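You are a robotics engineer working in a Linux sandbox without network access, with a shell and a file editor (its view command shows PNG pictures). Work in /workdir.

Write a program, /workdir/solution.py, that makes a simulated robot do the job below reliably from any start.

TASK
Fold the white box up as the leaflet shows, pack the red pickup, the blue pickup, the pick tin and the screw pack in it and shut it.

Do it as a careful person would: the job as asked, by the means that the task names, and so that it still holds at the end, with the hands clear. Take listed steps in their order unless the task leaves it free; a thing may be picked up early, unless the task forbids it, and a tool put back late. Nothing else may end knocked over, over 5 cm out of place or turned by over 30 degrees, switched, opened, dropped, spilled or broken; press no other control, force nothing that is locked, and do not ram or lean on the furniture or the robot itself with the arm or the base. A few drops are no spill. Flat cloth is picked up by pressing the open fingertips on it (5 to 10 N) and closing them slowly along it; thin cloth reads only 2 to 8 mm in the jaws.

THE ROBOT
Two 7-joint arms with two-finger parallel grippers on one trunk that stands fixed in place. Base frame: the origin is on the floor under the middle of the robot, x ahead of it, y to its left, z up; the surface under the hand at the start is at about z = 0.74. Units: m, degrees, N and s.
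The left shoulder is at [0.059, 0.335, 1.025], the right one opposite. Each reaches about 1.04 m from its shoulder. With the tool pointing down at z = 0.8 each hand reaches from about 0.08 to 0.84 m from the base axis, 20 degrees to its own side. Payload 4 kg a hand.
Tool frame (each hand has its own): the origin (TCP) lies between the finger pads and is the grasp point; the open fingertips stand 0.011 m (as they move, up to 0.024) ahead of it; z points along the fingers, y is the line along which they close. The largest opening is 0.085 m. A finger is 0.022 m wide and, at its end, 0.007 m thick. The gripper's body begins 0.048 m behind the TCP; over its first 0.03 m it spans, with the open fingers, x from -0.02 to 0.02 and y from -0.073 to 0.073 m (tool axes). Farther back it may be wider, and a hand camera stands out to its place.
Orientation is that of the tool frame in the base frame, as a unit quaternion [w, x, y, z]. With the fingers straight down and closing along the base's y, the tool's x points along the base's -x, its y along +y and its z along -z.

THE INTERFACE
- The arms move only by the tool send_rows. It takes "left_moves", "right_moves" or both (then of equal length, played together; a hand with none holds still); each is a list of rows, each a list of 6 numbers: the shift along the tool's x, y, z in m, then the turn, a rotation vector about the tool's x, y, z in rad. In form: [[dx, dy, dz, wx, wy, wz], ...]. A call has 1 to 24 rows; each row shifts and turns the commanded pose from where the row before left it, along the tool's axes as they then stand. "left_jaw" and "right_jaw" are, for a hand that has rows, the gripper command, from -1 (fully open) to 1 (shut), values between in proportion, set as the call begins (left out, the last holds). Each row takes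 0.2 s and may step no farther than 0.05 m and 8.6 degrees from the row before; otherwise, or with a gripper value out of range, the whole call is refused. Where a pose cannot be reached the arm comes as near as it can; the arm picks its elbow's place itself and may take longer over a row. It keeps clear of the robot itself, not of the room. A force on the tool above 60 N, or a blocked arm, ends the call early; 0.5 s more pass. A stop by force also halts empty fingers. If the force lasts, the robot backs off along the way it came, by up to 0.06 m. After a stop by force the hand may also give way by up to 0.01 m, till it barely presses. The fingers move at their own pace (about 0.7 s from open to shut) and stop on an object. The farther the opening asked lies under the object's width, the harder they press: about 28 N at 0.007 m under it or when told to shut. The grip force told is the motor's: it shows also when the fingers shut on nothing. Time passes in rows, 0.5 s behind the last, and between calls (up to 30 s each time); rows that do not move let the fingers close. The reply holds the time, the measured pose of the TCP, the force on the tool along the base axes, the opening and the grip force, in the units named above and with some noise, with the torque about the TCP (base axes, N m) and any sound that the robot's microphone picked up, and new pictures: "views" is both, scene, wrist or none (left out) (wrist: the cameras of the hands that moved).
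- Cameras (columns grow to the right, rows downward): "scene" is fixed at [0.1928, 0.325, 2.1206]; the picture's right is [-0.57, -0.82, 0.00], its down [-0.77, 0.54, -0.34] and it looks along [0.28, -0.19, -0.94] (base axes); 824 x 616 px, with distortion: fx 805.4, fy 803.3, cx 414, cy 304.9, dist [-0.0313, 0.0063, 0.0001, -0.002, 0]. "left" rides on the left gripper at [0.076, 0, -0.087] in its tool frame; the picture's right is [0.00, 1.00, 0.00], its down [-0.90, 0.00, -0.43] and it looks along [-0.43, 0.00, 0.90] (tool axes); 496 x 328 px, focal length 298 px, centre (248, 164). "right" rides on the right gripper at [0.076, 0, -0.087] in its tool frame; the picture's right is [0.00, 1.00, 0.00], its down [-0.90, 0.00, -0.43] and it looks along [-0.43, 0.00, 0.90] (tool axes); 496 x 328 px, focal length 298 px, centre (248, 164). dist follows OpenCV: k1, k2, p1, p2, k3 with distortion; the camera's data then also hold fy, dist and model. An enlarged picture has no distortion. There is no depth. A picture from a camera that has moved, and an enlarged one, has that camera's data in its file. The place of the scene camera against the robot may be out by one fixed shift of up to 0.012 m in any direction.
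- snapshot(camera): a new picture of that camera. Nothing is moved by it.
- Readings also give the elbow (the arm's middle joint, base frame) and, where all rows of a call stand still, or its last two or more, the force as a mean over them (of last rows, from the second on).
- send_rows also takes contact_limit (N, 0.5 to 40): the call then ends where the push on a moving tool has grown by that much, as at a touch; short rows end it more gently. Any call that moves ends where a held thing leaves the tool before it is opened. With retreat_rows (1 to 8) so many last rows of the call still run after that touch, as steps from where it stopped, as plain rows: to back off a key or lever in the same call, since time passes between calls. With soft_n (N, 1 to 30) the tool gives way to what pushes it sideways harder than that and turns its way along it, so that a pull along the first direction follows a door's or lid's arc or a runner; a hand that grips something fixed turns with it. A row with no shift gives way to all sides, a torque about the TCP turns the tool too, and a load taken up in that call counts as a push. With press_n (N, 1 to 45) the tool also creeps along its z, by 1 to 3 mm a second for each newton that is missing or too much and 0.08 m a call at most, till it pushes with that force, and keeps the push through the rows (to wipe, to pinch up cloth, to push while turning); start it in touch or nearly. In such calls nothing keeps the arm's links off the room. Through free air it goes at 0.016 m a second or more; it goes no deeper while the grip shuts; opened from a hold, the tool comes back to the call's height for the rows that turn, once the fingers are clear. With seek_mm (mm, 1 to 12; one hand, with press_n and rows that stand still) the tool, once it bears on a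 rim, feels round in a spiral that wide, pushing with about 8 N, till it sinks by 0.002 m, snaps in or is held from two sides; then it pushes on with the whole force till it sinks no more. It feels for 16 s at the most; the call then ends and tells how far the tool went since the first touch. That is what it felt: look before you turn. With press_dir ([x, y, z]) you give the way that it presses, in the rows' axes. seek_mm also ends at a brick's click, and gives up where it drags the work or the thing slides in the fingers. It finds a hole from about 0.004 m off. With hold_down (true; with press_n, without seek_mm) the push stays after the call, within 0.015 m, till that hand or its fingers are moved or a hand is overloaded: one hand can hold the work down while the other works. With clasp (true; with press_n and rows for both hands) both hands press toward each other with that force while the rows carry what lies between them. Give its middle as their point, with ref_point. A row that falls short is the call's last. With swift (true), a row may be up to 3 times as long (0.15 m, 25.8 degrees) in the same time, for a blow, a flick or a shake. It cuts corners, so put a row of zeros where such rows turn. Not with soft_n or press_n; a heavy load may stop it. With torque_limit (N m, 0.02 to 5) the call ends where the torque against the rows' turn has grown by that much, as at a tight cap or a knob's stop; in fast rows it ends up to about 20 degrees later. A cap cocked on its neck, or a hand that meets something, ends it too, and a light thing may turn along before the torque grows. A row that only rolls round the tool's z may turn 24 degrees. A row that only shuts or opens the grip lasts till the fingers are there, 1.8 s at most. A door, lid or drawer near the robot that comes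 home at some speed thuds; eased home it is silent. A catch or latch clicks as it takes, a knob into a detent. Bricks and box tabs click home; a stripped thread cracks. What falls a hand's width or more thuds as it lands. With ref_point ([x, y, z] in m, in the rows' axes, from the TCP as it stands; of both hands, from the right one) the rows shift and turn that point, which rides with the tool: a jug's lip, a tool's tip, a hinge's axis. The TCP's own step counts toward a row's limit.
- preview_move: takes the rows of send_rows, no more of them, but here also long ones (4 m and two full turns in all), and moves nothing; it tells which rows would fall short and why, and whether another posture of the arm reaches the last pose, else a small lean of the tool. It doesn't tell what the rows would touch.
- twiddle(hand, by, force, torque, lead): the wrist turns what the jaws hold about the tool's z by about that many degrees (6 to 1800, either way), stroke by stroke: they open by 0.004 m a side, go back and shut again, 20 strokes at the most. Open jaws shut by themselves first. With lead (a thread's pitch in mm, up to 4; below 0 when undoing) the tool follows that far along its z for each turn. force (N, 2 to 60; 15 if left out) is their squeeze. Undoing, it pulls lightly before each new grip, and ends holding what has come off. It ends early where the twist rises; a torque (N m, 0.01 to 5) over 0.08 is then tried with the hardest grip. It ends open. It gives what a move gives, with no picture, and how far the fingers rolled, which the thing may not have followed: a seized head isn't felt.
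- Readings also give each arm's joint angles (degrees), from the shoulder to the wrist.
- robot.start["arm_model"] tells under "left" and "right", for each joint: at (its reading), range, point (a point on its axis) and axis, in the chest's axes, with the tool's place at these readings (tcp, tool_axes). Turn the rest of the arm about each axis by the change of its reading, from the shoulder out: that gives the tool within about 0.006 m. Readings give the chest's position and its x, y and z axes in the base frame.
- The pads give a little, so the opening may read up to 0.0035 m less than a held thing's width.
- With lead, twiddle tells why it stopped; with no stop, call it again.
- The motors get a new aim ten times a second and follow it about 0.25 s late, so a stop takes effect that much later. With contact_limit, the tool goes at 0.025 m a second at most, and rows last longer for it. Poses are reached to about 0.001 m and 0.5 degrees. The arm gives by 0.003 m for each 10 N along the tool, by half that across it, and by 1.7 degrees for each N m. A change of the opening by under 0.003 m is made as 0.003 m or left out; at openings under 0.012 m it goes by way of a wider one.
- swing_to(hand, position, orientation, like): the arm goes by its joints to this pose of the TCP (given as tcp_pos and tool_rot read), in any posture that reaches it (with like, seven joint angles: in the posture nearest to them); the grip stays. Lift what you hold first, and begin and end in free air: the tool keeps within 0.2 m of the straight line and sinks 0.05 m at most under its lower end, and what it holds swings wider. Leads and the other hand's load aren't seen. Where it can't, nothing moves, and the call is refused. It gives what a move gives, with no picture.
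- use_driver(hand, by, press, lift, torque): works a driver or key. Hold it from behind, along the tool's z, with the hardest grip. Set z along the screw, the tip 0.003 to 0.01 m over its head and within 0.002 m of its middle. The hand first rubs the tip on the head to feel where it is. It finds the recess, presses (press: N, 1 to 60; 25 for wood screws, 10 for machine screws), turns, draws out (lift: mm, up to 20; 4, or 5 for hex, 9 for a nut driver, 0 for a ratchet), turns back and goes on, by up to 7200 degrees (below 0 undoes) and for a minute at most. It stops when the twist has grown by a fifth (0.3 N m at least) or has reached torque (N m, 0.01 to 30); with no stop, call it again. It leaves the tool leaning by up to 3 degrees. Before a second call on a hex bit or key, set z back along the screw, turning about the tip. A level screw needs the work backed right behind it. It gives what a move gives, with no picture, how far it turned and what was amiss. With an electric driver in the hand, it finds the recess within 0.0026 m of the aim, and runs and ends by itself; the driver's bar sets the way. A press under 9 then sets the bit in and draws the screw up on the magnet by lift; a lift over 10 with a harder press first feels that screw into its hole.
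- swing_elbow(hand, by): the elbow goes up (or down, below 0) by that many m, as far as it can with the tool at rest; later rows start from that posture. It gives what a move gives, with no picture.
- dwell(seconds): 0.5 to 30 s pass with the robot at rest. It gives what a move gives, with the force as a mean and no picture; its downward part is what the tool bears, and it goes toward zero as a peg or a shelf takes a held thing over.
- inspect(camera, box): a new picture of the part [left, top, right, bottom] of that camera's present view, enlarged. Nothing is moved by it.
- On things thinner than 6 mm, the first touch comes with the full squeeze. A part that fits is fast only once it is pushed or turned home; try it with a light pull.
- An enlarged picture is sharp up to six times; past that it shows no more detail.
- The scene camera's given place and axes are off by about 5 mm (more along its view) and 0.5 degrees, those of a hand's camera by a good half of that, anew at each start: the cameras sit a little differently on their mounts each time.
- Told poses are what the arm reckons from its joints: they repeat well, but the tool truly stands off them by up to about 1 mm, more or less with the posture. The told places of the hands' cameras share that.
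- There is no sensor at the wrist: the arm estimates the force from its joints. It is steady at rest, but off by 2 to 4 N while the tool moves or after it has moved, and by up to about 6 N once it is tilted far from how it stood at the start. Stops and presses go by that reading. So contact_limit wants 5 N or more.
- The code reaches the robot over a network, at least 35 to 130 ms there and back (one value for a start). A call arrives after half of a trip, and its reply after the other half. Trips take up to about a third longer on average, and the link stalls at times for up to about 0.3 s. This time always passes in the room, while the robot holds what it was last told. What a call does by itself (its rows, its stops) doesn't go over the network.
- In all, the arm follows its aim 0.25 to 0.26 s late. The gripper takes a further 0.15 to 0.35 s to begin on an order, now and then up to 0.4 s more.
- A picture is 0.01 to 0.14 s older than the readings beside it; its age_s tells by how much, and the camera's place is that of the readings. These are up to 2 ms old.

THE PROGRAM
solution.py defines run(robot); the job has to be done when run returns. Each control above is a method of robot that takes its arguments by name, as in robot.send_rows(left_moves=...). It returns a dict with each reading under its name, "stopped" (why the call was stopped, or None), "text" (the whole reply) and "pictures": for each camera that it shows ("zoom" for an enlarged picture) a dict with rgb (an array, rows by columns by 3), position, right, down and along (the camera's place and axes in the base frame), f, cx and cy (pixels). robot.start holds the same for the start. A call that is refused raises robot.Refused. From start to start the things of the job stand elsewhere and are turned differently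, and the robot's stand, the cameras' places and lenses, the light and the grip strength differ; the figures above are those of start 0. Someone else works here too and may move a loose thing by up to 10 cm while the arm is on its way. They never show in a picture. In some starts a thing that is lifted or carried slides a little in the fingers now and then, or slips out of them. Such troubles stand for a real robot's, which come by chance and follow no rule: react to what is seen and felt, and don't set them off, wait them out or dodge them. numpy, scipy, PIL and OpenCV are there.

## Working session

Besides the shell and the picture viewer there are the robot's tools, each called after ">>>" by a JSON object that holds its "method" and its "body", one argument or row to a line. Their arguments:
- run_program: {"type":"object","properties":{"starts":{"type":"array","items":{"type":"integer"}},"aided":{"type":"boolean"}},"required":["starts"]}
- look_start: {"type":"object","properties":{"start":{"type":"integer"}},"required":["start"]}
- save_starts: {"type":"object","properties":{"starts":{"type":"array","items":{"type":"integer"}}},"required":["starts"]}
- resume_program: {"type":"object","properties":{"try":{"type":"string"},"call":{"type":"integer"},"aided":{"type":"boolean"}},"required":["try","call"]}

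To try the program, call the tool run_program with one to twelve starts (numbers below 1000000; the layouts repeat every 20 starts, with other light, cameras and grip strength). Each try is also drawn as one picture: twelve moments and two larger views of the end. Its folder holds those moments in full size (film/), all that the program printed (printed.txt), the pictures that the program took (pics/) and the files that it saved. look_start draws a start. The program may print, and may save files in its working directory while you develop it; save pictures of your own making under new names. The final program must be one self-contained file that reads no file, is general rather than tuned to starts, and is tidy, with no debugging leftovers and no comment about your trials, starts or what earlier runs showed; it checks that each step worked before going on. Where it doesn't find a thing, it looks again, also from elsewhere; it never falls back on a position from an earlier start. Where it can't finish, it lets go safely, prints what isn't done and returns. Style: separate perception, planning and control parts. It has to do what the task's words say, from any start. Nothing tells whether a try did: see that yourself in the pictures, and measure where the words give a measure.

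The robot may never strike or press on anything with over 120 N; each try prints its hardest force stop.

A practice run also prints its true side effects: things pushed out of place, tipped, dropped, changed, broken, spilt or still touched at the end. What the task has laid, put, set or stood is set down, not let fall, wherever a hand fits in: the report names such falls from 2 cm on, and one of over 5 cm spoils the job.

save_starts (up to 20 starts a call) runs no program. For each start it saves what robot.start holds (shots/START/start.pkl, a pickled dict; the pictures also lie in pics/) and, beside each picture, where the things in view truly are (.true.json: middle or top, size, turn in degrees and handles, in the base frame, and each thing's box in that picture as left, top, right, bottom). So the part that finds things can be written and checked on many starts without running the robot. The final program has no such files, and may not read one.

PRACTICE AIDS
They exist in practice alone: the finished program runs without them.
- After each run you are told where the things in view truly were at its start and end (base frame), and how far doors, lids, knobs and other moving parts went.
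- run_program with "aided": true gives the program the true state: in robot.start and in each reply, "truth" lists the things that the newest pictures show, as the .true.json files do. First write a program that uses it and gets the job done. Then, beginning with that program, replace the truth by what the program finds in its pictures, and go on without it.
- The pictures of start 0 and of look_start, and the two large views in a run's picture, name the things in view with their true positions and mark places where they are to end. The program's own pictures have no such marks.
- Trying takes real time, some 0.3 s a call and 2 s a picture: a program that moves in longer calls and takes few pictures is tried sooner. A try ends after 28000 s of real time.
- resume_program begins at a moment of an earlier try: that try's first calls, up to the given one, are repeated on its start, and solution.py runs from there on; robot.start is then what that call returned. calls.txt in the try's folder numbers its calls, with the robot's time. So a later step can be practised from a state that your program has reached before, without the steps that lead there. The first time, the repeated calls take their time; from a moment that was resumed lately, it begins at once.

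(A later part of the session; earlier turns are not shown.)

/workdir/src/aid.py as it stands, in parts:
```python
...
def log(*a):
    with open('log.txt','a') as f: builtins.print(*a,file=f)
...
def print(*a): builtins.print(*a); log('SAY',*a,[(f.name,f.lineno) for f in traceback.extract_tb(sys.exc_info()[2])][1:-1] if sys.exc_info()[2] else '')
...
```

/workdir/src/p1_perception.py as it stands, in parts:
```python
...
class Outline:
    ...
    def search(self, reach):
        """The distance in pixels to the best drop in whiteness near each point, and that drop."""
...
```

```bash
cd /workdir; cp -r src keep/src_094; cat src/p0_models.py
```

```text
"""Fold the white mailer box as its leaflet shows, pack four things in it and shut it.

Lengths are in mm and angles in degrees. The bench frame is the robot's base frame raised to the
bench top. The box frame has its origin on the bench under the middle of the box's floor, with X
away from the robot and Y toward the lid.
"""
import re
from collections import namedtuple
from contextlib import suppress
from itertools import product

import cv2
import numpy as np
from scipy.optimize import least_squares
from scipy.spatial.transform import Rotation

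inv = np.linalg.inv
norm = np.linalg.norm


class Trouble(Exception):
    """A step of the job could not be done."""


class Slip(Trouble):
    """The thing that was being carried has left the fingers."""


# --------------------------------------------------------------------------------------------
# Geometry
# --------------------------------------------------------------------------------------------

def sind(angle):
    return np.sin(np.radians(angle))


def cosd(angle):
    return np.cos(np.radians(angle))


def unit(vector):
    return np.asarray(vector, float) / norm(vector)


def wrapped(angle, period=360):
    return (angle + period / 2) % period - period / 2


def rot(axis, angle):
    return cv2.Rodrigues(unit(axis) * np.radians(angle))[0]


def rx(angle):
    return rot((1, 0, 0), angle)


def ry(angle):
    return rot((0, 1, 0), angle)


def rz(angle):
    return rot((0, 0, 1), angle)


def pose(rotation=np.eye(3), point=(0, 0, 0)):
    matrix = np.eye(4)
    matrix[:3, :3] = rotation
    matrix[:3, 3] = point
    return matrix


def shift(x=0, y=0, z=0):
    return pose(point=(x, y, z))


def level_pose(x, y, yaw):
    return pose(rz(yaw), (x, y, 0))


def yaw_of(frame):
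    return np.degrees(np.arctan2(frame[1, 0], frame[0, 0]))


def apply(frame, points):
    return np.asarray(points, float) @ frame[:3, :3].T + frame[:3, 3]


def turn(point, axis, angle):
    """The rigid motion about the line through point along axis."""
    rotation = rot(axis, angle)
    return pose(rotation, np.asarray(point, float) - rotation @ point)


def difference(start, end):
    """Shift and rotation vector (rad) from start to end, in the axes of start."""
    step = inv(start) @ end
    return step[:3, 3], Rotation.from_matrix(step[:3, :3]).as_rotvec()


# --------------------------------------------------------------------------------------------
# Models: the grippers, the box and the things to pack
# --------------------------------------------------------------------------------------------

HANDS = ('left', 'right')
OTHER = {'left': 'right', 'right': 'left'}
BENCH_HEIGHT = 740.0
FULL_OPENING = 85.3
TIP = 24.0            # from the TCP to the end of the shut fingers
HALF_FINGER = 11.0    # half a finger's width
WRIST = 309.0         # from the TCP back to the middle of the wrist
CAMERA_PLACE = np.array([76.0, 0.0, -87.0])
CAMERA_PITCH = 25.5
DOWN = np.diag([-1.0, 1.0, -1.0])


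def tip_length(opening):
    """The fingertips draw back on an arc as they open."""
    return TIP - 0.94 * (56.8 - np.sqrt(57 ** 2 - (opening / 2 - 5) ** 2))


def attitude(spin=0, lean=0, toward=0):
    """Fingers down, spun about the vertical, with the wrist leaning to the azimuth `toward`."""
    return rot((-sind(toward), cosd(toward), 0), lean) @ rz(spin) @ DOWN


def tool(point, rotation, opening=0, offset=(0, 0), depth=0):
    """The TCP pose that puts a point of the fingers at `point`.

    That point lies `depth` behind the fingertips, and `offset` from the tool's axis.
    """
    return pose(rotation, point - rotation @ (*offset, tip_length(opening) - depth))


def gripper_blocks(opening):
    """The gripper, its camera and the wrist as blocks in the tool frame: (block, axis, low/high)."""
    half, end = opening / 2, tip_length(opening)
    knuckle = max(60, 30 + half)
    return np.array([
        (-11, 11, half, half + 11.5, end - 40, end), (-11, 11, -half - 11.5, -half, end - 40, end),
        (-13.5, 13.5, half, half + 30, -48, end - 40), (-13.5, 13.5, -half - 30, -half, -48, end - 40),
        (-19, 19, -knuckle, knuckle, -70, -48), (-19, 19, -40, 40, -96, -70),
        (-35, 35, -35, 35, -200, -96), (-44, 44, -44, 44, -350, -200),
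        (64, 98, -12, 12, -116, -84), (35, 82, -45, 45, -161, -136), (-55, -32, -12, 12, -119, -81),
    ], float).reshape(-1, 3, 2)


def gripper_skin(opening, spacing=14):
    """Points all over the gripper's surface, in the tool frame."""
    skin = []
    for block in gripper_blocks(opening):
        ticks = [np.linspace(low, high, int((high - low) / spacing) + 2) for low, high in block]
        grid = np.stack(np.meshgrid(*ticks), -1).reshape(-1, 3)
        skin.append(grid[((grid == block[:, 0]) | (grid == block[:, 1])).sum(1) >= 2])
    return np.concatenate(skin)


Panel = namedtuple('Panel', 'parent pivot axis outline cuts')
HALF_CARD = 1.5
SIDE_HINGE, SIDE_HEIGHT, EAR_HINGE, WING_HINGE = 86.5, 48.5, 73.2, 81.5
FRONT_HINGE, TOP_HINGE, INNER_HINGE, INNER_EDGE = -76.5, -124.7, -131.7, -176.5
BACK_HINGE, LID_HINGE, FLAP_HINGE, FLAP_EDGE = 76.6, 124.9, 267.8, 307.0
ENDS = {'near': -1, 'far': 1}


def blank_panels():
    """The panels of the flat blank, parents first. `cuts` are the free edges of each."""
    def mirrored(line):
        return [(-x, y) for x, y in line[::-1]]

    def across(parent, y, way, half, open_end=False):
        cuts = [half + mirrored(half)] if open_end else [half, mirrored(half)]
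        return Panel(parent, (0, y, HALF_CARD), (way, 0, 0), half + mirrored(half), cuts)

    base = [(SIDE_HINGE, FRONT_HINGE), (SIDE_HINGE, BACK_HINGE)]
    slot = [(30, -72), (30, -67.2), (66.5, -67.2), (66.5, -72), (30, -72)]
    panels = {
        'base': Panel(None, None, None, base + mirrored(base), [slot, mirrored(slot)]),
        'front': across('base', FRONT_HINGE, -1, [(88, FRONT_HINGE), (88, TOP_HINGE)]),
        'top': across('front', TOP_HINGE, -1, [(84.5, TOP_HINGE), (84, INNER_HINGE)]),
        'inner': across('top', INNER_HINGE, -1, [(84, INNER_HINGE), (81.5, INNER_EDGE), (64.5, INNER_EDGE),
                                                 (64.5, -179.5), (31.5, -179.5), (31.5, INNER_EDGE)], True),
        'back': across('base', BACK_HINGE, 1, [(87, BACK_HINGE), (87, LID_HINGE)]),
        'lid': across('back', LID_HINGE, 1, [(82.5, LID_HINGE), (82.5, FLAP_HINGE)])._replace(cuts=[]),
        'flap': across('lid', FLAP_HINGE, 1, [(77.5, FLAP_HINGE), (66.5, FLAP_EDGE)], True),
    }
    for end, sign in ENDS.items():
        def here(line):
            return [(sign * x, y) for x, y in line]

        edge = SIDE_HINGE + SIDE_HEIGHT
        side = here([(SIDE_HINGE, -EAR_HINGE), (edge, -EAR_HINGE), (edge, EAR_HINGE), (SIDE_HINGE, EAR_HINGE)])
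        wing = here([(82.5, 131), (92, 134), (98, 138), (106, 148), (114, 162), (121.5, 176), (121.5, 246), (82.5, 261)])
        panels[f'{end}_side'] = Panel('base', (sign * SIDE_HINGE, 0, HALF_CARD), (0, -sign, 0), side, [side[1:3]])
        panels[f'{end}_wing'] = Panel('lid', (sign * WING_HINGE, 0, HALF_CARD), (0, -sign, 0), wing, [wing])
        for name, way, length in (('front', -1, 132.5), ('back', 1, 128.5)):
            ear = here([(90, way * EAR_HINGE), (90, way * length), (124, way * length),
                        (133.5, way * (length - 19.5)), (133.5, way * EAR_HINGE)])
            panels[f'{end}_{name}_ear'] = Panel(f'{end}_side', (0, way * EAR_HINGE, HALF_CARD), (way, 0, 0), ear, [ear])
    return panels


PANELS = blank_panels()
TRAY_WALLS = ('front', 'top', 'inner', 'near_side', 'far_side', 'near_back_ear', 'far_back_ear')


def folded(name, **angles):
    """Where a panel goes, from the flat blank to the box frame, with the hinges at these angles."""
    panel = PANELS[name]
    if panel.parent is None:
        return np.eye(4)
    return folded(panel.parent, **angles) @ turn(panel.pivot, panel.axis, angles.get(name, 0))


def lineage(name):
    """The hinges between the box's floor and a panel."""
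    return [] if name == 'base' else [name] + lineage(PANELS[name].parent)


class Carton:
    """What is known of the box: its pose on the bench and the angle of every hinge."""

    def __init__(self, frame):
        self.frame = frame
        self.angles = {name: 0.0 for name in PANELS if name != 'base'}

    def places(self, **changed):
        """Where each panel goes, from the flat blank to the bench."""
        angles, places = {**self.angles, **changed}, {'base': self.frame}
        for name in self.angles:
            panel = PANELS[name]
            places[name] = places[panel.parent] @ turn(panel.pivot, panel.axis, angles[name])
        return places


def raised(points, z=0.0):
    points = np.asarray(points, float)
    return np.concatenate([points, np.full(points.shape[:-1] + (1,), z)], -1)


def rim(polygons, spacing=12):
    """Points along the edges of these polygons."""
    return raised(np.concatenate([np.linspace(a, b, int(norm(b - a) / spacing) + 2) for polygon in map(np.array, polygons)
                                  for a, b in zip(polygon, np.roll(polygon, -1, 0))]))


Kind = namedtuple('Kind', 'colour round size place')
ITEMS = {   # in packing order; `size` is length, width and height, and `place` x, y and yaw in the box frame
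    'red pickup': Kind('red', False, (89, 38, 21), (-30, 30, 0)),
    'blue pickup': Kind('blue', False, (89, 38, 21), (-30, -26, 0)),
    'pick tin': Kind('gold', True, (48, 48, 19), (46, 34, 0)),
    'screw pack': Kind('green', False, (60, 36, 19), (49, -27, -90)),
}
LABEL_RADIUS = 16.5   # of the tin's lid


class Item:
    """A thing to pack as it lies: the frame under its middle, and its size along that frame's axes."""

    def __init__(self, name, frame, size=None):
        self.name, self.frame, self.kind = name, frame, ITEMS[name]
        self.size = self.length, self.width, self.height = size or self.kind.size
        self.middle = apply(frame, (0, 0, self.height / 2))

    def at(self, frame):
        return Item(self.name, frame, self.size)

    def outline(self):
        if self.kind.round:
            around = np.arange(0, 360, 20)
            return np.c_[cosd(around), sind(around)] * self.width / 2
        x, y, bevel = self.length / 2, self.width / 2, 2.5
        half = np.array([(x, y - bevel), (x - bevel, y), (bevel - x, y), (-x, y - bevel)])
        return np.r_[half, -half]

    def corners(self):
        return apply(self.frame, np.r_[raised(self.outline()), raised(self.outline(), self.height)])

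    def footprint(self):
        return convex_outline(self.corners())

    def stands_upright(self):
        return self.size == self.kind.size and self.frame[2, 2] > 0.999 and self.frame[2, 3] < 9


def convex_outline(points):
    return cv2.convexHull(points[:, :2].astype(np.float32))[:, 0]
```

```bash
cd /workdir; sed -n '1,494p' src/p1_perception.py; tail -5 src/p1_perception.py
```

```text
# --------------------------------------------------------------------------------------------
# Perception
# --------------------------------------------------------------------------------------------

def tool_pose(reading, hand):
    w, x, y, z = reading[f'{hand}_tool_rot']
    point = np.array(reading[f'{hand}_tcp_pos']) * 1000 - (0, 0, BENCH_HEIGHT)
    return pose(Rotation.from_quat([x, y, z, w]).as_matrix(), point)


class Camera:
    """What is learnt about a hand's camera: its error of mounting and the colour of the bench in it."""

    def __init__(self, rgb):
        self.mount = np.zeros(6)
        tones = self.tones(rgb).reshape(-1, 3)
        warm = tones[(tones[:, 0] - tones[:, 1] > 0.35) & (tones[:, 2] > 3.8)]
        self.wood = np.median(warm if len(warm) > 500 else tones, axis=0)

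    @staticmethod
    def tones(rgb):
        """Redness, blueness and brightness, all logarithmic."""
        red, green, blue = cv2.split(np.log(cv2.GaussianBlur(rgb.astype(np.float32), (0, 0), 0.8) + 4))
        return np.dstack([red - green, blue - green, green])


class View:
    """A hand camera's picture, with the places of both grippers when it was taken."""

    def __init__(self, camera, picture, reading):
        self.camera = camera
        self.picture = picture
        self.told = pose(np.c_[picture['right'], picture['down'], picture['along']],
                         np.array(picture['position']) * 1000 - (0, 0, BENCH_HEIGHT))
        self.grippers = [(tool_pose(reading, hand), reading[f'{hand}_width'] * 1000) for hand in HANDS]
        self.white = self._whiteness()
        self.masks = self._colour_masks()
        self.clear = self._clear_of_grippers()

    def eye(self):
        mount = self.camera.mount
        return self.told @ pose(cv2.Rodrigues(np.radians(mount[3:]))[0], mount[:3])

    def project(self, points):
        """Column and row of bench points; pixel centres lie at whole numbers."""
        local = apply(inv(self.eye()), points)
        depth = np.maximum(local[..., 2], 1.0)
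        x, y = local[..., 0] / depth, local[..., 1] / depth
        picture = self.picture
        k1, k2, p1, p2, k3 = picture.get('dist', np.zeros(5))
        r2 = np.minimum(x * x + y * y, 2.0)
        gain = 1 + r2 * (k1 + r2 * (k2 + r2 * k3))
        x, y = x * gain + 2 * p1 * x * y + p2 * (r2 + 2 * x * x), y * gain + 2 * p2 * x * y + p1 * (r2 + 2 * y * y)
        return np.stack([picture['cx'] + picture['f'] * x, picture['cy'] + picture.get('fy', picture['f']) * y], -1) - 0.5

    @staticmethod
    def sample(image, pixels):
        pixels = np.clip(pixels, -1e4, 1e4).astype(np.float32)
        return cv2.remap(image, pixels[..., 0], pixels[..., 1], cv2.INTER_LINEAR)

    def _whiteness(self):
        """About 1 on lit card, and 0 on wood and brown cut edges, whether lit or in shadow."""
        red, _, blue = cv2.split(cv2.GaussianBlur(self.picture['rgb'].astype(np.float32), (0, 0), 0.6))
        white = blue - red * np.exp(self.camera.wood[1] - self.camera.wood[0])
        return (white / max(np.percentile(white, 95), 40)).astype(np.float32)

    def _colour_masks(self):
        red, blue, light = cv2.split((Camera.tones(self.picture['rgb']) - self.camera.wood).astype(np.float32))
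        masks = {
            'wood': (np.abs(red + 0.3 * blue) < 0.11) & (blue > -0.42) & (blue < 0.13 + 0.2 * np.clip(light + 0.3, -0.3, 0.2)) & (light > -1.2),
            'card': (np.abs(red + 0.19) < 0.16) & (blue > 0.2) & (blue < 0.56) & (light > -0.75),
            'red': (red + 0.62 * blue > 0.38) & (blue > -0.3) & (red > 0.1),
            'blue': (blue - 0.5 * red > 0.73) & (blue > 0.5),
            'green': (red + 0.4 * blue < -0.23) & (blue < 0.42) & (red < -0.3),
            'gold': (blue < -0.33) & (np.abs(red) < 0.45) & (light > -1.5),
            'yellowish': (blue < -0.15) & (np.abs(red) < 0.4) & (light > -1.0),
            'black': (light < -0.35) & (blue > 0.0) & (np.abs(red + 0.15) < 0.3),
        }
        return {name: mask.astype(np.float32) for name, mask in masks.items()}

    def _clear_of_grippers(self):
        clear = np.ones(self.white.shape, np.float32)
        to_eye = inv(self.eye())
        for frame, opening in self.grippers:
            for block in gripper_blocks(opening):
                ticks = [np.linspace(low - 2, high + 2, 4) for low, high in block]
                points = apply(frame, np.stack(np.meshgrid(*ticks), -1).reshape(-1, 3))
                points = points[apply(to_eye, points)[:, 2] > 25]
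                if len(points) > 2:
                    cv2.fillConvexPoly(clear, cv2.convexHull(np.round(self.project(points)).astype(np.int32)), 0)
        clear[[0, -1]] = clear[:, [0, -1]] = 0
        return clear

    def clear_of_walls(self, carton):
        """Where neither a gripper nor a wall of the tray can hide anything."""
        clear, places = self.clear.copy(), carton.places()
        for name in TRAY_WALLS:
            if carton.angles[name] > 45:
                corners = np.concatenate([raised(PANELS[name].outline, z) for z in (-1, 2 * HALF_CARD + 1)])
                cv2.fillConvexPoly(clear, cv2.convexHull(np.round(self.project(apply(places[name], corners))).astype(np.int32)), 0)
        return clear


class Grid:
    """A top view of a part of the bench; rows run along y and columns along x."""

    def __init__(self, low, high, cell):
        self.low, self.cell = np.array(low, float), cell
        self.points = np.stack(np.meshgrid(np.arange(low[0], high[0], cell), np.arange(low[1], high[1], cell)), -1)
        self.shape = self.points.shape[:2]

    def cells(self, points):
        return (np.asarray(points, float)[..., :2] - self.low) / self.cell

    def at(self, image, points):
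        cells = np.round(self.cells(points)).astype(int)
        return image[np.clip(cells[..., 1], 0, self.shape[0] - 1), np.clip(cells[..., 0], 0, self.shape[1] - 1)]

    def drawn(self, polygons, margin=0):
        image = np.zeros(self.shape, np.uint8)
        for polygon in polygons:
            cv2.fillPoly(image, [np.round(self.cells(polygon) * 16).astype(np.int32)], 1, shift=4)
        return self.distance(image > 0) <= margin

    def distance(self, mask):
        """How far each cell is from the mask."""
        return cv2.distanceTransform((~mask).astype(np.uint8), cv2.DIST_L2, cv2.DIST_MASK_PRECISE) * self.cell

    def seen(self, view, colour, z=0.0):
        """Where the view shows that colour at height z, and where it shows the bench at all."""
        pixels = view.project(raised(self.points, z))
        clear = view.sample(view.clear, pixels) > 0.99
        return (view.sample(view.masks[colour], pixels) > 0.5) & clear, clear


BENCH = Grid((60, -620), (1060, 860), 4)


def blank_polygons(frame):
    return [apply(frame, raised(panel.outline)) for panel in PANELS.values()]


def find_blank(views):
    """The rough pose of the flat blank anywhere on the bench, or None."""
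    card, seen = np.sum([BENCH.seen(view, 'card', 3) for view in views], axis=0)
    evidence = ((2 * card - seen) / np.maximum(seen, 1)).astype(np.float32)
    stamp = Grid((-280, -280), (281, 281), BENCH.cell)
    border = stamp.shape[0] // 2
    evidence = np.pad(evidence, border)
    best_score, best = 0.9, None
    for yaw in range(-180, 180, 3):
        centred = pose(rz(yaw)) @ shift(y=-64)
        polygons = blank_polygons(centred)
        inside = stamp.drawn(polygons)
        around = stamp.drawn(polygons, 20) & ~inside
        template = (inside / inside.sum() - around / around.sum()).astype(np.float32)
        _, score, _, (column, row) = cv2.minMaxLoc(cv2.matchTemplate(evidence, template, cv2.TM_CCORR))
        if score > best_score:
            best_score, best = score, shift(*BENCH.points[row, column]) @ centred
    return best


def find_item(view, name, near=None, radius=160):
    """A thing that stands upright on the bench or the box's floor, or None."""
    kind = ITEMS[name]
    grid = Grid((120, -560), (1000, 500), 2.5) if near is None else Grid(near[:2] - radius, near[:2] + radius, 1)
    frame = find_tin(view, *kind.size[1:], grid) if kind.round else find_block(view, kind.colour, *kind.size, grid)
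    return None if frame is None else Item(name, frame)


def find_tin(view, width, height, grid):
    """The tin is known by its black label within a golden rim."""
    def mean(mask, inner, outer):
        ticks = np.arange(-int(outer / grid.cell), int(outer / grid.cell) + 1) * grid.cell
        radius = np.hypot(*np.meshgrid(ticks, ticks))
        ring = ((radius >= inner) & (radius <= outer)).astype(np.float32)
        return cv2.filter2D(mask.astype(np.float32), -1, ring / ring.sum(), borderType=cv2.BORDER_CONSTANT)

    black, clear = grid.seen(view, 'black', height)
    gold, _ = grid.seen(view, 'yellowish', height)
    score = mean(black, 9, LABEL_RADIUS) - mean(black, LABEL_RADIUS + 1, width / 2 - 2)
    score[(mean(gold, LABEL_RADIUS + 1, width / 2 - 1) < 0.3) | (mean(clear, 0, LABEL_RADIUS + 4) < 0.98)] = 0
    if score.max() < 0.3:
        return None
    peak = norm(grid.points - grid.points.reshape(-1, 2)[score.argmax()], axis=2) < 6
    return level_pose(*np.average(grid.points[peak], 0, np.maximum(score[peak] - 0.8 * score.max(), 0)), 0)


def find_block(view, colour, length, width, height, grid):
    """A block of one colour stands where its outlines at the heights of its top and its foot overlap."""
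    tops, clear = grid.seen(view, colour, height)
    feet, _ = grid.seen(view, colour, 2)
    hidden = grid.distance(~clear) < 2 * grid.cell
    best_error, best = 16, None
    for outline in blobs(tops, grid):
        top = cv2.fillConvexPoly(np.zeros(grid.shape, np.uint8), outline, 1) > 0
        for foot_outline in blobs(feet, grid):
            both = top & (cv2.fillConvexPoly(np.zeros(grid.shape, np.uint8), foot_outline, 1) > 0)
            if both.sum() * grid.cell ** 2 < 0.5 * length * width or (both & hidden).any():
                continue
            centre, sides, yaw = cv2.minAreaRect(grid.points[both].astype(np.float32))
            error = abs(max(sides) + grid.cell - length) + abs(min(sides) + grid.cell - width)
            if error < best_error:
                best_error, best = error, level_pose(*centre, yaw + 90 * (sides[1] > sides[0]))
    return best


def blobs(mask, grid, least=1000):
    """Convex outlines, in cells, of the mask's patches that are about as large as a thing to pack."""
    size = int(5 / grid.cell) | 1
    mask = cv2.morphologyEx(mask.astype(np.uint8), cv2.MORPH_CLOSE, np.ones((size, size), np.uint8))
    hulls = [cv2.convexHull(c) for c in cv2.findContours(mask, cv2.RETR_EXTERNAL, cv2.CHAIN_APPROX_SIMPLE)[0]]
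    return [hull for hull in hulls if least < cv2.contourArea(hull) * grid.cell ** 2 < 8000]


SILHOUETTE_LEVEL = 15.0
COMPASS = np.array([cosd(np.arange(0, 360, 15)), sind(np.arange(0, 360, 15))])


def silhouette(view, name, near, radius):
    """The patch of a thing's colour that is nearest to a point, as it falls on a level plane, or None."""
    grid = Grid(near[:2] - radius, near[:2] + radius, radius / 180)
    mask = opened(grid.seen(view, ITEMS[name].colour, SILHOUETTE_LEVEL)[0], int(3 / grid.cell) | 1)
    outlines = [grid.low + grid.cell * hull[:, 0] for hull in blobs(mask, grid, 600)]
    return min(outlines, key=lambda outline: norm(outline.mean(0) - near[:2]), default=None)


class Silhouettes:
    """How well a thing's pose, given by its middle and a rotation vector, suits what some views show of it."""

    def __init__(self, name, views, outlines, carton):
        self.eyes = np.array([view.eye()[:3, 3] for view in outlines])[:, None]
        self.extents = np.array([(outline @ COMPASS).max(0) + 0.5 for outline in outlines.values()])
        self.depths, self.unhidden = {}, []
        for view in views:
            clear = view.clear_of_walls(carton)
            background = (view.masks['wood'] * (view in outlines) + view.masks['card']) * clear
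            self.depths[view] = cv2.distanceTransform(background.astype(np.uint8), cv2.DIST_L2, 3)
            if view in outlines:
                beyond = outlines[view][(outlines[view] @ COMPASS).argmax(0)] + 4 * COMPASS.T
                self.unhidden.extend(view.sample(clear, view.project(raised(beyond, SILHOUETTE_LEVEL))[None])[0])
        item = Item(name, np.eye(4))
        self.body = np.concatenate([rim([item.outline()], 15) + (0, 0, side * item.height / 2) for side in (-1, 1)])

    def points(self, values):
        return self.body @ cv2.Rodrigues(values[3:])[0].T + values[:3]

    def excess(self, points):
        """By how much the thing would stand out of its silhouettes, all round each."""
        cast = self.eyes + (points - self.eyes) * (self.eyes[..., 2:] - SILHOUETTE_LEVEL) / (self.eyes[..., 2:] - points[:, 2:])
        return ((cast[..., :2] @ COMPASS).max(1) - self.extents).ravel()

    def errors(self, values, give):
        """The thing must fill its silhouettes and stay above the bench.

        Less surely, it stands out of them nowhere, covers neither wood nor card, and rests on a face.
        """
        points = self.points(values)
        excess, lowest = self.excess(points), points[:, 2].min()
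        covered = np.concatenate([view.sample(depth, view.project(points)[None])[0] for view, depth in self.depths.items()])
        unrest = 16 * np.sort(np.abs(cv2.Rodrigues(values[3:])[0][2]))[:2]
        doubts = [weight * give * np.tanh(error / give) for weight, error in
                  ((0.5, excess * self.unhidden), (0.6, covered), (2, unrest))]
        return np.concatenate([np.minimum(excess, 0), [3 * min(lowest, 0), 0.2 * max(lowest - 3, 0)], *doubts])

    def improved(self, values, give, steps):
        return least_squares(self.errors, values, x_scale=(1, 1, 1, 0.03, 0.03, 0.03), diff_step=1e-3, max_nfev=steps, args=(give,))


def fit_item(views, name, near, carton):
    """A thing that may lie any way up, from views of it from several sides, or None."""
    outlines = {view: silhouette(view, name, near, 160) for view in views}
    outlines = {view: outline for view, outline in outlines.items() if outline is not None}
    if len(outlines) < 2:
        return None
    model = Silhouettes(name, views, outlines, carton)
    middle = np.mean([outline.mean(0) for outline in outlines.values()], 0)
    guesses = [np.r_[middle, 25, Rotation.from_euler('xyz', angles, degrees=True).as_rotvec()]
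               for angles in product((1, 45, 89, 135), (1, -40, 40, 89), range(5, 180, 20))]
    rough = sorted((model.improved(guess, 8, 5) for guess in guesses), key=lambda fit: fit.cost)
    best = min((model.improved(fit.x, 2, 30) for fit in rough[:16]), key=lambda fit: fit.cost).x
    excess = model.excess(model.points(best))
    if excess.min() < -6 or np.mean(excess < 3) < 0.35:
        return None
    return lying_item(name, cv2.Rodrigues(best[3:])[0], best[:3])


def lying_item(name, rotation, middle):
    """The thing with its axes named anew: x along it, y across it and as level as can be, and z upward."""
    length, width, height = ITEMS[name].size
    along, across, up = rotation.T
    if ITEMS[name].round:
        across = unit(np.cross((0, 0, 1), up))
        along = np.cross(across, up)
    elif abs(across[2]) > abs(up[2]) + 0.15:
        across, width, height = up, height, width
    across = across * np.copysign(1, np.cross(along, across)[2])
    frame = pose(np.c_[along, across, np.cross(along, across)], middle)
    if frame[2, 2] > cosd(10):
        frame = pose(rz(yaw_of(frame)), (*middle[:2], height / 2 if middle[2] < height / 2 + 8 else middle[2]))
    return Item(name, frame @ shift(z=-height / 2), (length, width, height))


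def opened(mask, size):
    """The mask without its parts that are narrower than so many cells."""
    return cv2.morphologyEx(mask.astype(np.uint8), cv2.MORPH_OPEN, np.ones((size, size), np.uint8)) > 0


class Bench:
    """The bench top as seen from several sides: its extent and what stands on it besides the job's things."""

    def __init__(self, views, blank, items):
        votes, seen = np.sum([BENCH.seen(view, 'wood') for view in views], axis=0)
        x, y = BENCH.points[..., 0], BENCH.points[..., 1]
        surely_wood = opened(votes > 0.55 * seen, 2)
        self.front = x[:, surely_wood.sum(0) * BENCH.cell > 150].min()
        self.wall = y[surely_wood.sum(1) * BENCH.cell > 100].max()
        own = BENCH.drawn(blank_polygons(blank), 10) | BENCH.drawn([item.footprint() for item in items], 18)
        blocked = opened((~(surely_wood | own) & (x > self.front + 10)) | (y > self.wall), 2)
        tall = opened(blocked, 22)
        self.room = BENCH.distance(blocked)
        self.headroom = BENCH.distance(tall)


def dotted(line, spacing=6.0):
    """Points along a chain of straight edges, clear of the corners, and the edges' directions there."""
    points, along = [], []
    for start, end in zip(np.array(line[:-1], float), np.array(line[1:], float)):
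        count = int(norm(end - start) / spacing)
        points += [start + (end - start) * (k + 0.5) / count for k in range(count)]
        along += [unit(end - start)] * count
    return raised(np.reshape(points, (-1, 2)), HALF_CARD), raised(np.reshape(along, (-1, 2)))


def cut_edges(name):
    """Points on a panel's cut edges, with the direction that leads off the card."""
    panel = PANELS[name]
    points, along = (np.concatenate(part) for part in zip(*map(dotted, panel.cuts or [[]])))
    outward = np.cross(along, (0, 0, 1))
    if name != 'base':
        outline = np.float32(panel.outline)
        inward = [cv2.pointPolygonTest(outline, tuple(p[:2]), False) > 0 for p in points + 1.5 * outward]
        outward[np.array(inward, bool)] *= -1
    return points, outward


BLANK_GRID = Grid((-145, -190), (145, 320), 1)
PANEL_MAPS = {name: BLANK_GRID.drawn([panel.outline], 1) for name, panel in PANELS.items()}
CUT_EDGES = {name: cut_edges(name) for name in PANELS}
CREASES = {name: dotted([panel.outline[0], panel.outline[-1]])[0] for name, panel in PANELS.items() if name != 'base'}


class Outline:
    """The points of the box's edges that a view should show, and the way off the card at each."""

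    def __init__(self, view, places):
        self.view, self.places = view, places
        self.eye = view.eye()[:3, 3]
        cuts = [self._cut_edge(name) for name in PANELS]
        folds = [self._fold(name) for name in CREASES]
        panels, points, along, outward = (np.concatenate(part) for part in zip(*cuts, *folds))
        is_fold = np.arange(len(points)) >= sum(len(cut[0]) for cut in cuts)
        pixels = view.project(points)
        tangents = view.project(points + along) - pixels
        normals = tangents[:, ::-1] * (1, -1) / np.maximum(norm(tangents, axis=1, keepdims=True), 1e-6)
        normals *= np.sign(np.sum((view.project(points + outward) - pixels) * normals, axis=1, keepdims=True))
        shown = (view.sample(view.clear, pixels[None])[0] > 0.99) & (norm(tangents, axis=1) > 0.25)
        shown &= ~self._meets_card(points, 0, 0.985) & ~(is_fold & self._meets_card(points + 3 * outward, 0, np.inf))
        self.panels, self.points, self.pixels, self.normals = (a[shown] for a in (panels, points, pixels, normals))

    def _cut_edge(self, name):
        """The cut edges of the face that is turned to the camera."""
        place = self.places[name]
        points, outward = CUT_EDGES[name]
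        rays = apply(inv(place), self.eye) - points
        facing = rays[:, 2] / norm(rays, axis=1)
        points = points + np.outer(np.sign(facing), (0, 0, HALF_CARD))
        points, outward = apply(place, points[abs(facing) > 0.06]), outward[abs(facing) > 0.06] @ place[:3, :3].T
        return np.full(len(points), name, object), points, np.cross(outward, place[:3, 2]), outward

    def _fold(self, name):
        """A crease, where both of its panels lie to one side of it in the picture."""
        panel, place = PANELS[name], self.places[name]
        flat_way = np.cross((0, 0, 1), panel.axis)
        child, parent = place[:3, :3] @ flat_way, -self.places[panel.parent][:3, :3] @ flat_way
        points, axis = apply(place, CREASES[name]), place[:3, :3] @ panel.axis
        across = unit(np.cross(axis, self.eye - points[0]))
        outward = -across * np.sign(across @ (child + parent))
        count = len(points) if max(outward @ child, outward @ parent) < 0.03 else 0
        return (np.full(count, name, object), points[:count] + HALF_CARD * outward,
                np.tile(axis, (count, 1)), np.tile(outward, (count, 1)))

    def _meets_card(self, points, nearest, farthest):
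        """Whether the rays from the camera to these points meet a panel between two shares of the way."""
        met = np.zeros(len(points), bool)
        for name, place in self.places.items():
            to_blank = inv(place)
            eye, ends = apply(to_blank, self.eye), apply(to_blank, points)
            share = (eye[2] - HALF_CARD) / (eye[2] - ends[:, 2] + 1e-9)
            hits = np.clip(eye + share[:, None] * (ends - eye), -1e4, 1e4)
            met |= (share > nearest) & (share < farthest) & BLANK_GRID.at(PANEL_MAPS[name], hits)
        return met

    def search(self, reach):
        """The distance in pixels to the best drop in whiteness near each point, and that drop."""
        if not len(self.points):
            return np.zeros(0), np.zeros(0)
        offsets = np.arange(-reach - 1.5, reach + 1.6, 0.5)
        across = self.pixels[:, None] + offsets[:, None] * self.normals[:, None]
        tangents = self.normals[:, None, ::-1] * (1, -1)
        profile = np.mean([self.view.sample(self.view.white, across + k * tangents) for k in (-1.5, 0, 1.5)], axis=0)
        drops, offsets = profile[:, :-4] - profile[:, 4:], offsets[2:-2]
        best = 1 + np.argmax(np.minimum(drops, 0.3 + 0.2 * drops)[:, 1:-1] * (1 - 0.3 * abs(offsets[1:-1]) / reach), axis=1)
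        before, peak, after = (drops[np.arange(len(best)), best + k] for k in (-1, 0, 1))
        fraction = np.clip((before - after) / np.minimum(2 * (before - 2 * peak + after), -1e-6), -1, 1)
        return offsets[best] + 0.5 * fraction, peak

    def support(self):
        """For each point, from 0 to 1, how well the picture shows an edge there."""
        return np.clip(self.search(1.0)[1] / 0.22, 0, 1)

    def slopes(self, velocities):
        """How fast the edges move across themselves in the picture, for each field of velocities."""
        return np.sum((self.view.project(self.points + 0.01 * velocities) - self.pixels) * self.normals, axis=-1).T / 0.01

    def spin(self, point, axis):
        """The points' velocities for one degree about an axis."""
        return np.radians(np.cross(axis, self.points - point))


def refine(carton, views, spreads, cameras=(), reaches=(9, 5, 3, 2, 2)):
    """Fit the box's pose, the hinges in `spreads` and these cameras' mounts to the edges in the views."""
    def values():
        return np.concatenate([carton.frame[:2, 3], [yaw_of(carton.frame)], [carton.angles[name] for name in spreads],
                               *[camera.mount for camera in cameras]])

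    def fields(outline):
        slide = [np.broadcast_to(axis, outline.points.shape) for axis in np.eye(3)[:2]]
        slide.append(outline.spin(carton.frame[:3, 3], (0, 0, 1)))
        for name in spreads:
            place, panel = outline.places[name], PANELS[name]
            moved = np.array([name in lineage(other) for other in outline.panels])
            slide.append(outline.spin(apply(place, panel.pivot), place[:3, :3] @ panel.axis) * moved[:, None])
        for camera in cameras:
            axes = -outline.view.eye()[:3, :3].T * (camera is outline.view.camera)
            slide += [np.broadcast_to(axis, outline.points.shape) for axis in axes]
            slide += [outline.spin(outline.eye, axis) for axis in axes]
        return np.array(slide)

    expected = values()
    expected[len(expected) - 6 * len(cameras):] = 0
    stiffness = 1 / np.array([20, 20, 10, *spreads.values(), *[3, 3, 3, 0.3, 0.3, 0.3] * len(cameras)]) ** 2
    for reach in reaches:
        outlines = [outline for outline in (Outline(view, carton.places()) for view in views) if len(outline.points)]
        if not outlines:
            return
        slopes = np.concatenate([outline.slopes(fields(outline)) for outline in outlines])
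        offsets, drops = np.concatenate([outline.search(reach) for outline in outlines], axis=1)
        step = np.zeros(len(expected))
        for scale in (reach, reach / 2, reach / 4, reach / 4):
            weights = 0.3 * np.clip(drops / 0.15 - 0.5, 0, 1) / (1 + ((offsets - slopes @ step) / max(scale, 0.8)) ** 2) ** 2
            step = np.linalg.solve(slopes.T * weights @ slopes + np.diag(stiffness),
                                   slopes.T * weights @ offsets + stiffness * (expected - values()))
        fitted = values() + step
        carton.frame = level_pose(*fitted[:3])
        carton.angles.update(zip(spreads, fitted[3:]))
        for camera, mount in zip(cameras, fitted[3 + len(spreads):].reshape(-1, 6)):
            camera.mount = mount


def agreement(views, places):
    """The count of edge points that the views bear out, less those that they belie, and the share borne out."""
    support = np.concatenate([Outline(view, places).support() for view in views])
    return np.sum(support - 0.45), np.sum(support) / max(len(support), 40)


def relocate(carton, view):
    """Search the bench around the box's last pose for the pose that suits the view best."""
    white = cv2.GaussianBlur(np.minimum(view.white, 0.6) * view.clear, (0, 0), 2.5)
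    outline = Outline(view, carton.places())
    inside, outside = (apply(inv(carton.frame), outline.points[::3]), 5 * outline.normals[::3])
    ticks = np.arange(-126, 127, 6.0)
    moves = raised(np.stack(np.meshgrid(ticks, ticks), -1).reshape(-1, 1, 2))
    best_score, best = -np.inf, carton.frame
    for yaw in range(-42, 43, 3) if len(inside) else ():
        frame = carton.frame @ pose(rz(yaw))
        pixels = view.project(apply(frame, inside) + moves)
        scores = (view.sample(white, pixels - outside) - view.sample(white, pixels + outside)).sum(1)
        if scores.max() > best_score:
            best_score, best = scores.max(), shift(*moves[scores.argmax(), 0]) @ frame
    carton.frame = best



def calibrate_cameras(carton, views):
    """Find the hand cameras' mounting errors from views of the flat blank from several sides."""
    refine(carton, views, {}, reaches=(12, 8))
    refine(carton, views, {}, list({id(view.camera): view.camera for view in views}.values()), (8, 5, 3, 2, 2))
```

```bash
cd /workdir; python3 - <<'E'
import glob,re
for f in sorted(glob.glob('runs/0[6-9]*/log.txt')):
    for l in open(f):
        m=re.search(r'FIT (\S+) moved \[(\S+) (\S+) (\S+)\]',l)
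        if m and (abs(float(m[2]))>20 or abs(float(m[3]))>20 or abs(float(m[4]))>6): print(f[5:-8],l.strip()[:130])
E
grep -h "LOCATE" runs/08[89]*/log.txt | cut -c1-170; grep PLACED runs/089*/log.txt | awk '{print $(NF-3)}' | sort -n | tr '\n' ' '
```

```text
063_start13 FIT 069_drag_blank moved [8.6 5.7 6.1]  err [1.3 -1.3 -0.1] true
063_start6 FIT 053_drag_blank moved [-8.5 -2.5 -6.2]  err [0.6 -1.1 -0.2] true
065_start11 FIT 054_drag_blank moved [2.2 1.6 -7.4]  err [0.5 -2.1 -0.0] true
068_start26 FIT 057_drag_blank moved [-5.9 -1.0 -6.1]  err [-0.8 -0.5 -0.1] true
068_start31 FIT 058_drag_blank moved [6.5 1.3 -8.8]  err [0.7 -0.4 0.2] true
069_start33 FIT 058_drag_blank moved [17.0 2.0 7.2]  err [0.2 0.2 0.1] true
081_start51 FIT 058_drag_blank moved [5.0 1.6 -8.6]  err [0.3 0.5 0.0] true
088_start46 FIT 057_drag_blank moved [-7.9 -2.4 -6.2]  err [2.1 -0.1 -0.2] true
088_start53 FIT 058_drag_blank moved [14.5 1.6 7.4]  err [-0.2 -2.5 0.2] true
089_start53 FIT 058_drag_blank moved [14.3 1.9 7.5]  err [-0.2 -2.3 0.1] true
093_start46 FIT 057_drag_blank moved [-7.3 -1.8 -6.5]  err [1.5 0.2 -0.2] true
  LOCATE 280_locate red pickup [384 -193 10] yaw46 up[0 0 100] (89, 38, 21) TRUE [382 -194 10] 46.0 0 [89 38 21]
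  LOCATE 403_locate pick tin [442 225 10] yaw-151 up[0 0 100] (48, 48, 19) TRUE [441 224 12] -163.0 0 [48 48 19]
  LOCATE 418_locate pick tin [705 -108 10] yaw-139 up[0 0 100] (48, 48, 19) TRUE [705 -108 10] -101.0 0 [48 48 19]
  LOCATE 309_locate pick tin [499 -64 10] yaw26 up[0 0 100] (48, 48, 19) TRUE [498 -63 10] 31.0 0 [48 48 19]
0.6 0.7 1.0 1.0 1.1 1.5 1.6 1.7 2.1 2.2 2.4 2.4 2.5 2.5 2.5 2.5 2.5 2.5 2.7 3.0 3.0 3.1 3.3 3.5 3.5 4.0 4.5 4.7 8.3 
```

```bash
cd /workdir; ./sm 088 "PICK|PLACED|LOCATE|STOP.*held" 120 | grep -A14 -E "start(32|46)" | cut -c1-120; grep -l "PLACED.* 8.3" runs/089*/log.txt; ./ps 088.32 . 140 | sed -n '/STEP 7/,/LOCATE/p' | head -14
```

```text
== 088_start32
 PICK red pickup False pitch0 roll0 open60 yaw-136 room9.8 gap9.8
 LOCATE 280_locate red pickup [384 -193 10] yaw46 up[0 0 100] (89, 38, 21) TRUE [382 -194 10] 46.0 0 [89 38 21]
 PICK red pickup True pitch0 roll0 open60 yaw-134 room9.8 gap9.8
 PLACED red pickup 2.1 [1.8 1.7 -0.5]
 PICK blue pickup True pitch0 roll0 open60 yaw-79 room9.8 gap9.8
 PLACED blue pickup 1.9 [1.8 0.7 179.6]
 PICK pick tin True pitch0 roll0 open70 yaw-60 room11.0 gap11.0
 PLACED pick tin 2.0 [1.4 1.9 -1.4]
 PICK screw pack True pitch0 roll0 open58 yaw180 room7.3 gap9.6
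 PLACED screw pack 2.5 [1.7 1.8 178.6]
== 088_start44
 PICK red pickup True pitch0 roll0 open60 yaw-172 room9.8 gap9.8
 PLACED red pickup 1.6 [-0.2 1.3 -179.6]
 PICK blue pickup True pitch0 roll0 open60 yaw-158 room9.8 gap9.8
--
== 088_start46
 PICK red pickup True pitch0 roll0 open60 yaw-156 room9.8 gap9.8
 PLACED red pickup 3.1 [1.3 2.8 0.4]
 PICK blue pickup True pitch0 roll0 open60 yaw-114 room4.0 gap9.8
 PLACED blue pickup 4.7 [4.6 1.8 -179.7]
 PICK pick tin True pitch0 roll0 open70 yaw-60 room11.0 gap11.0
 PLACED pick tin 6.2 [6.2 1.4 -0.3]
 PICK pick tin False pitch0 roll0 open70 yaw-150 room0.2 gap0.2
 LOCATE 403_locate pick tin [442 225 10] yaw-151 up[0 0 100] (48, 48, 19) TRUE [441 224 12] -163.0 0 [48 48 19]
 PICK pick tin True pitch0 roll0 open56 yaw-1 room3.8 gap3.8
 PLACED pick tin 0.8 [0.8 0.6 -1.0]
 PICK screw pack True pitch0 roll0 open58 yaw0 room9.6 gap9.6
 PLACED screw pack 2.5 [0.2 1.9 178.6]
== 088_start47
== 088_start52
runs/089_start60/log.txt
STEP 7 pack the things call 253 t=573 real=588
255 take_stock:1612 l [-20 80 296] e[0 -0 -0] F[0 1 1] w85 
256 take_stock:1612 r [-28 -230 180] e[1 -1 0] F[-1 0 1] w25 
 FIT 258_take_stock moved [0 -0 0] bk=39 err [-0 -0 0] true ns=90 nfe=90 ffe=90 nbe=86 fr=90 top=80 in=99 fl=60 nw=57 fw=56
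261 pack:2019 l [-20 219 409] e[-0 -0 -0] F[1 -2 1] w85 
262 sight:1941 r [386 -196 79] e[1 -1 -0] F[0 0 1] w85 
265 pick:1967 r [385 -195 34] e[0 -0 0] F[0 -2 -1] w60 
266 pick:1968 r [386 -194 4] e[1 0 0] F[-1 0 -1] w60 
267 pick:1970 r [385 -195 4] e[0 0 0] F[-1 0 -0] w38 g20 
269 pick:1971 r [386 -195 36] e[1 0 0] F[-1 -0 -3] w33 
269 pick:1971 r [386 -195 36] e[1 0 0] F[-1 -0 -3] w33 
270 pick:1975 r [386 -195 36] e[1 0 0] F[-1 -0 -3] w60 
271 pick:1976 r [386 -195 86] e[1 -0 0] F[1 -0 -2] w60 
 PICK red pickup False pitch0 roll0 open60 yaw-136 room9 gap9.8
```

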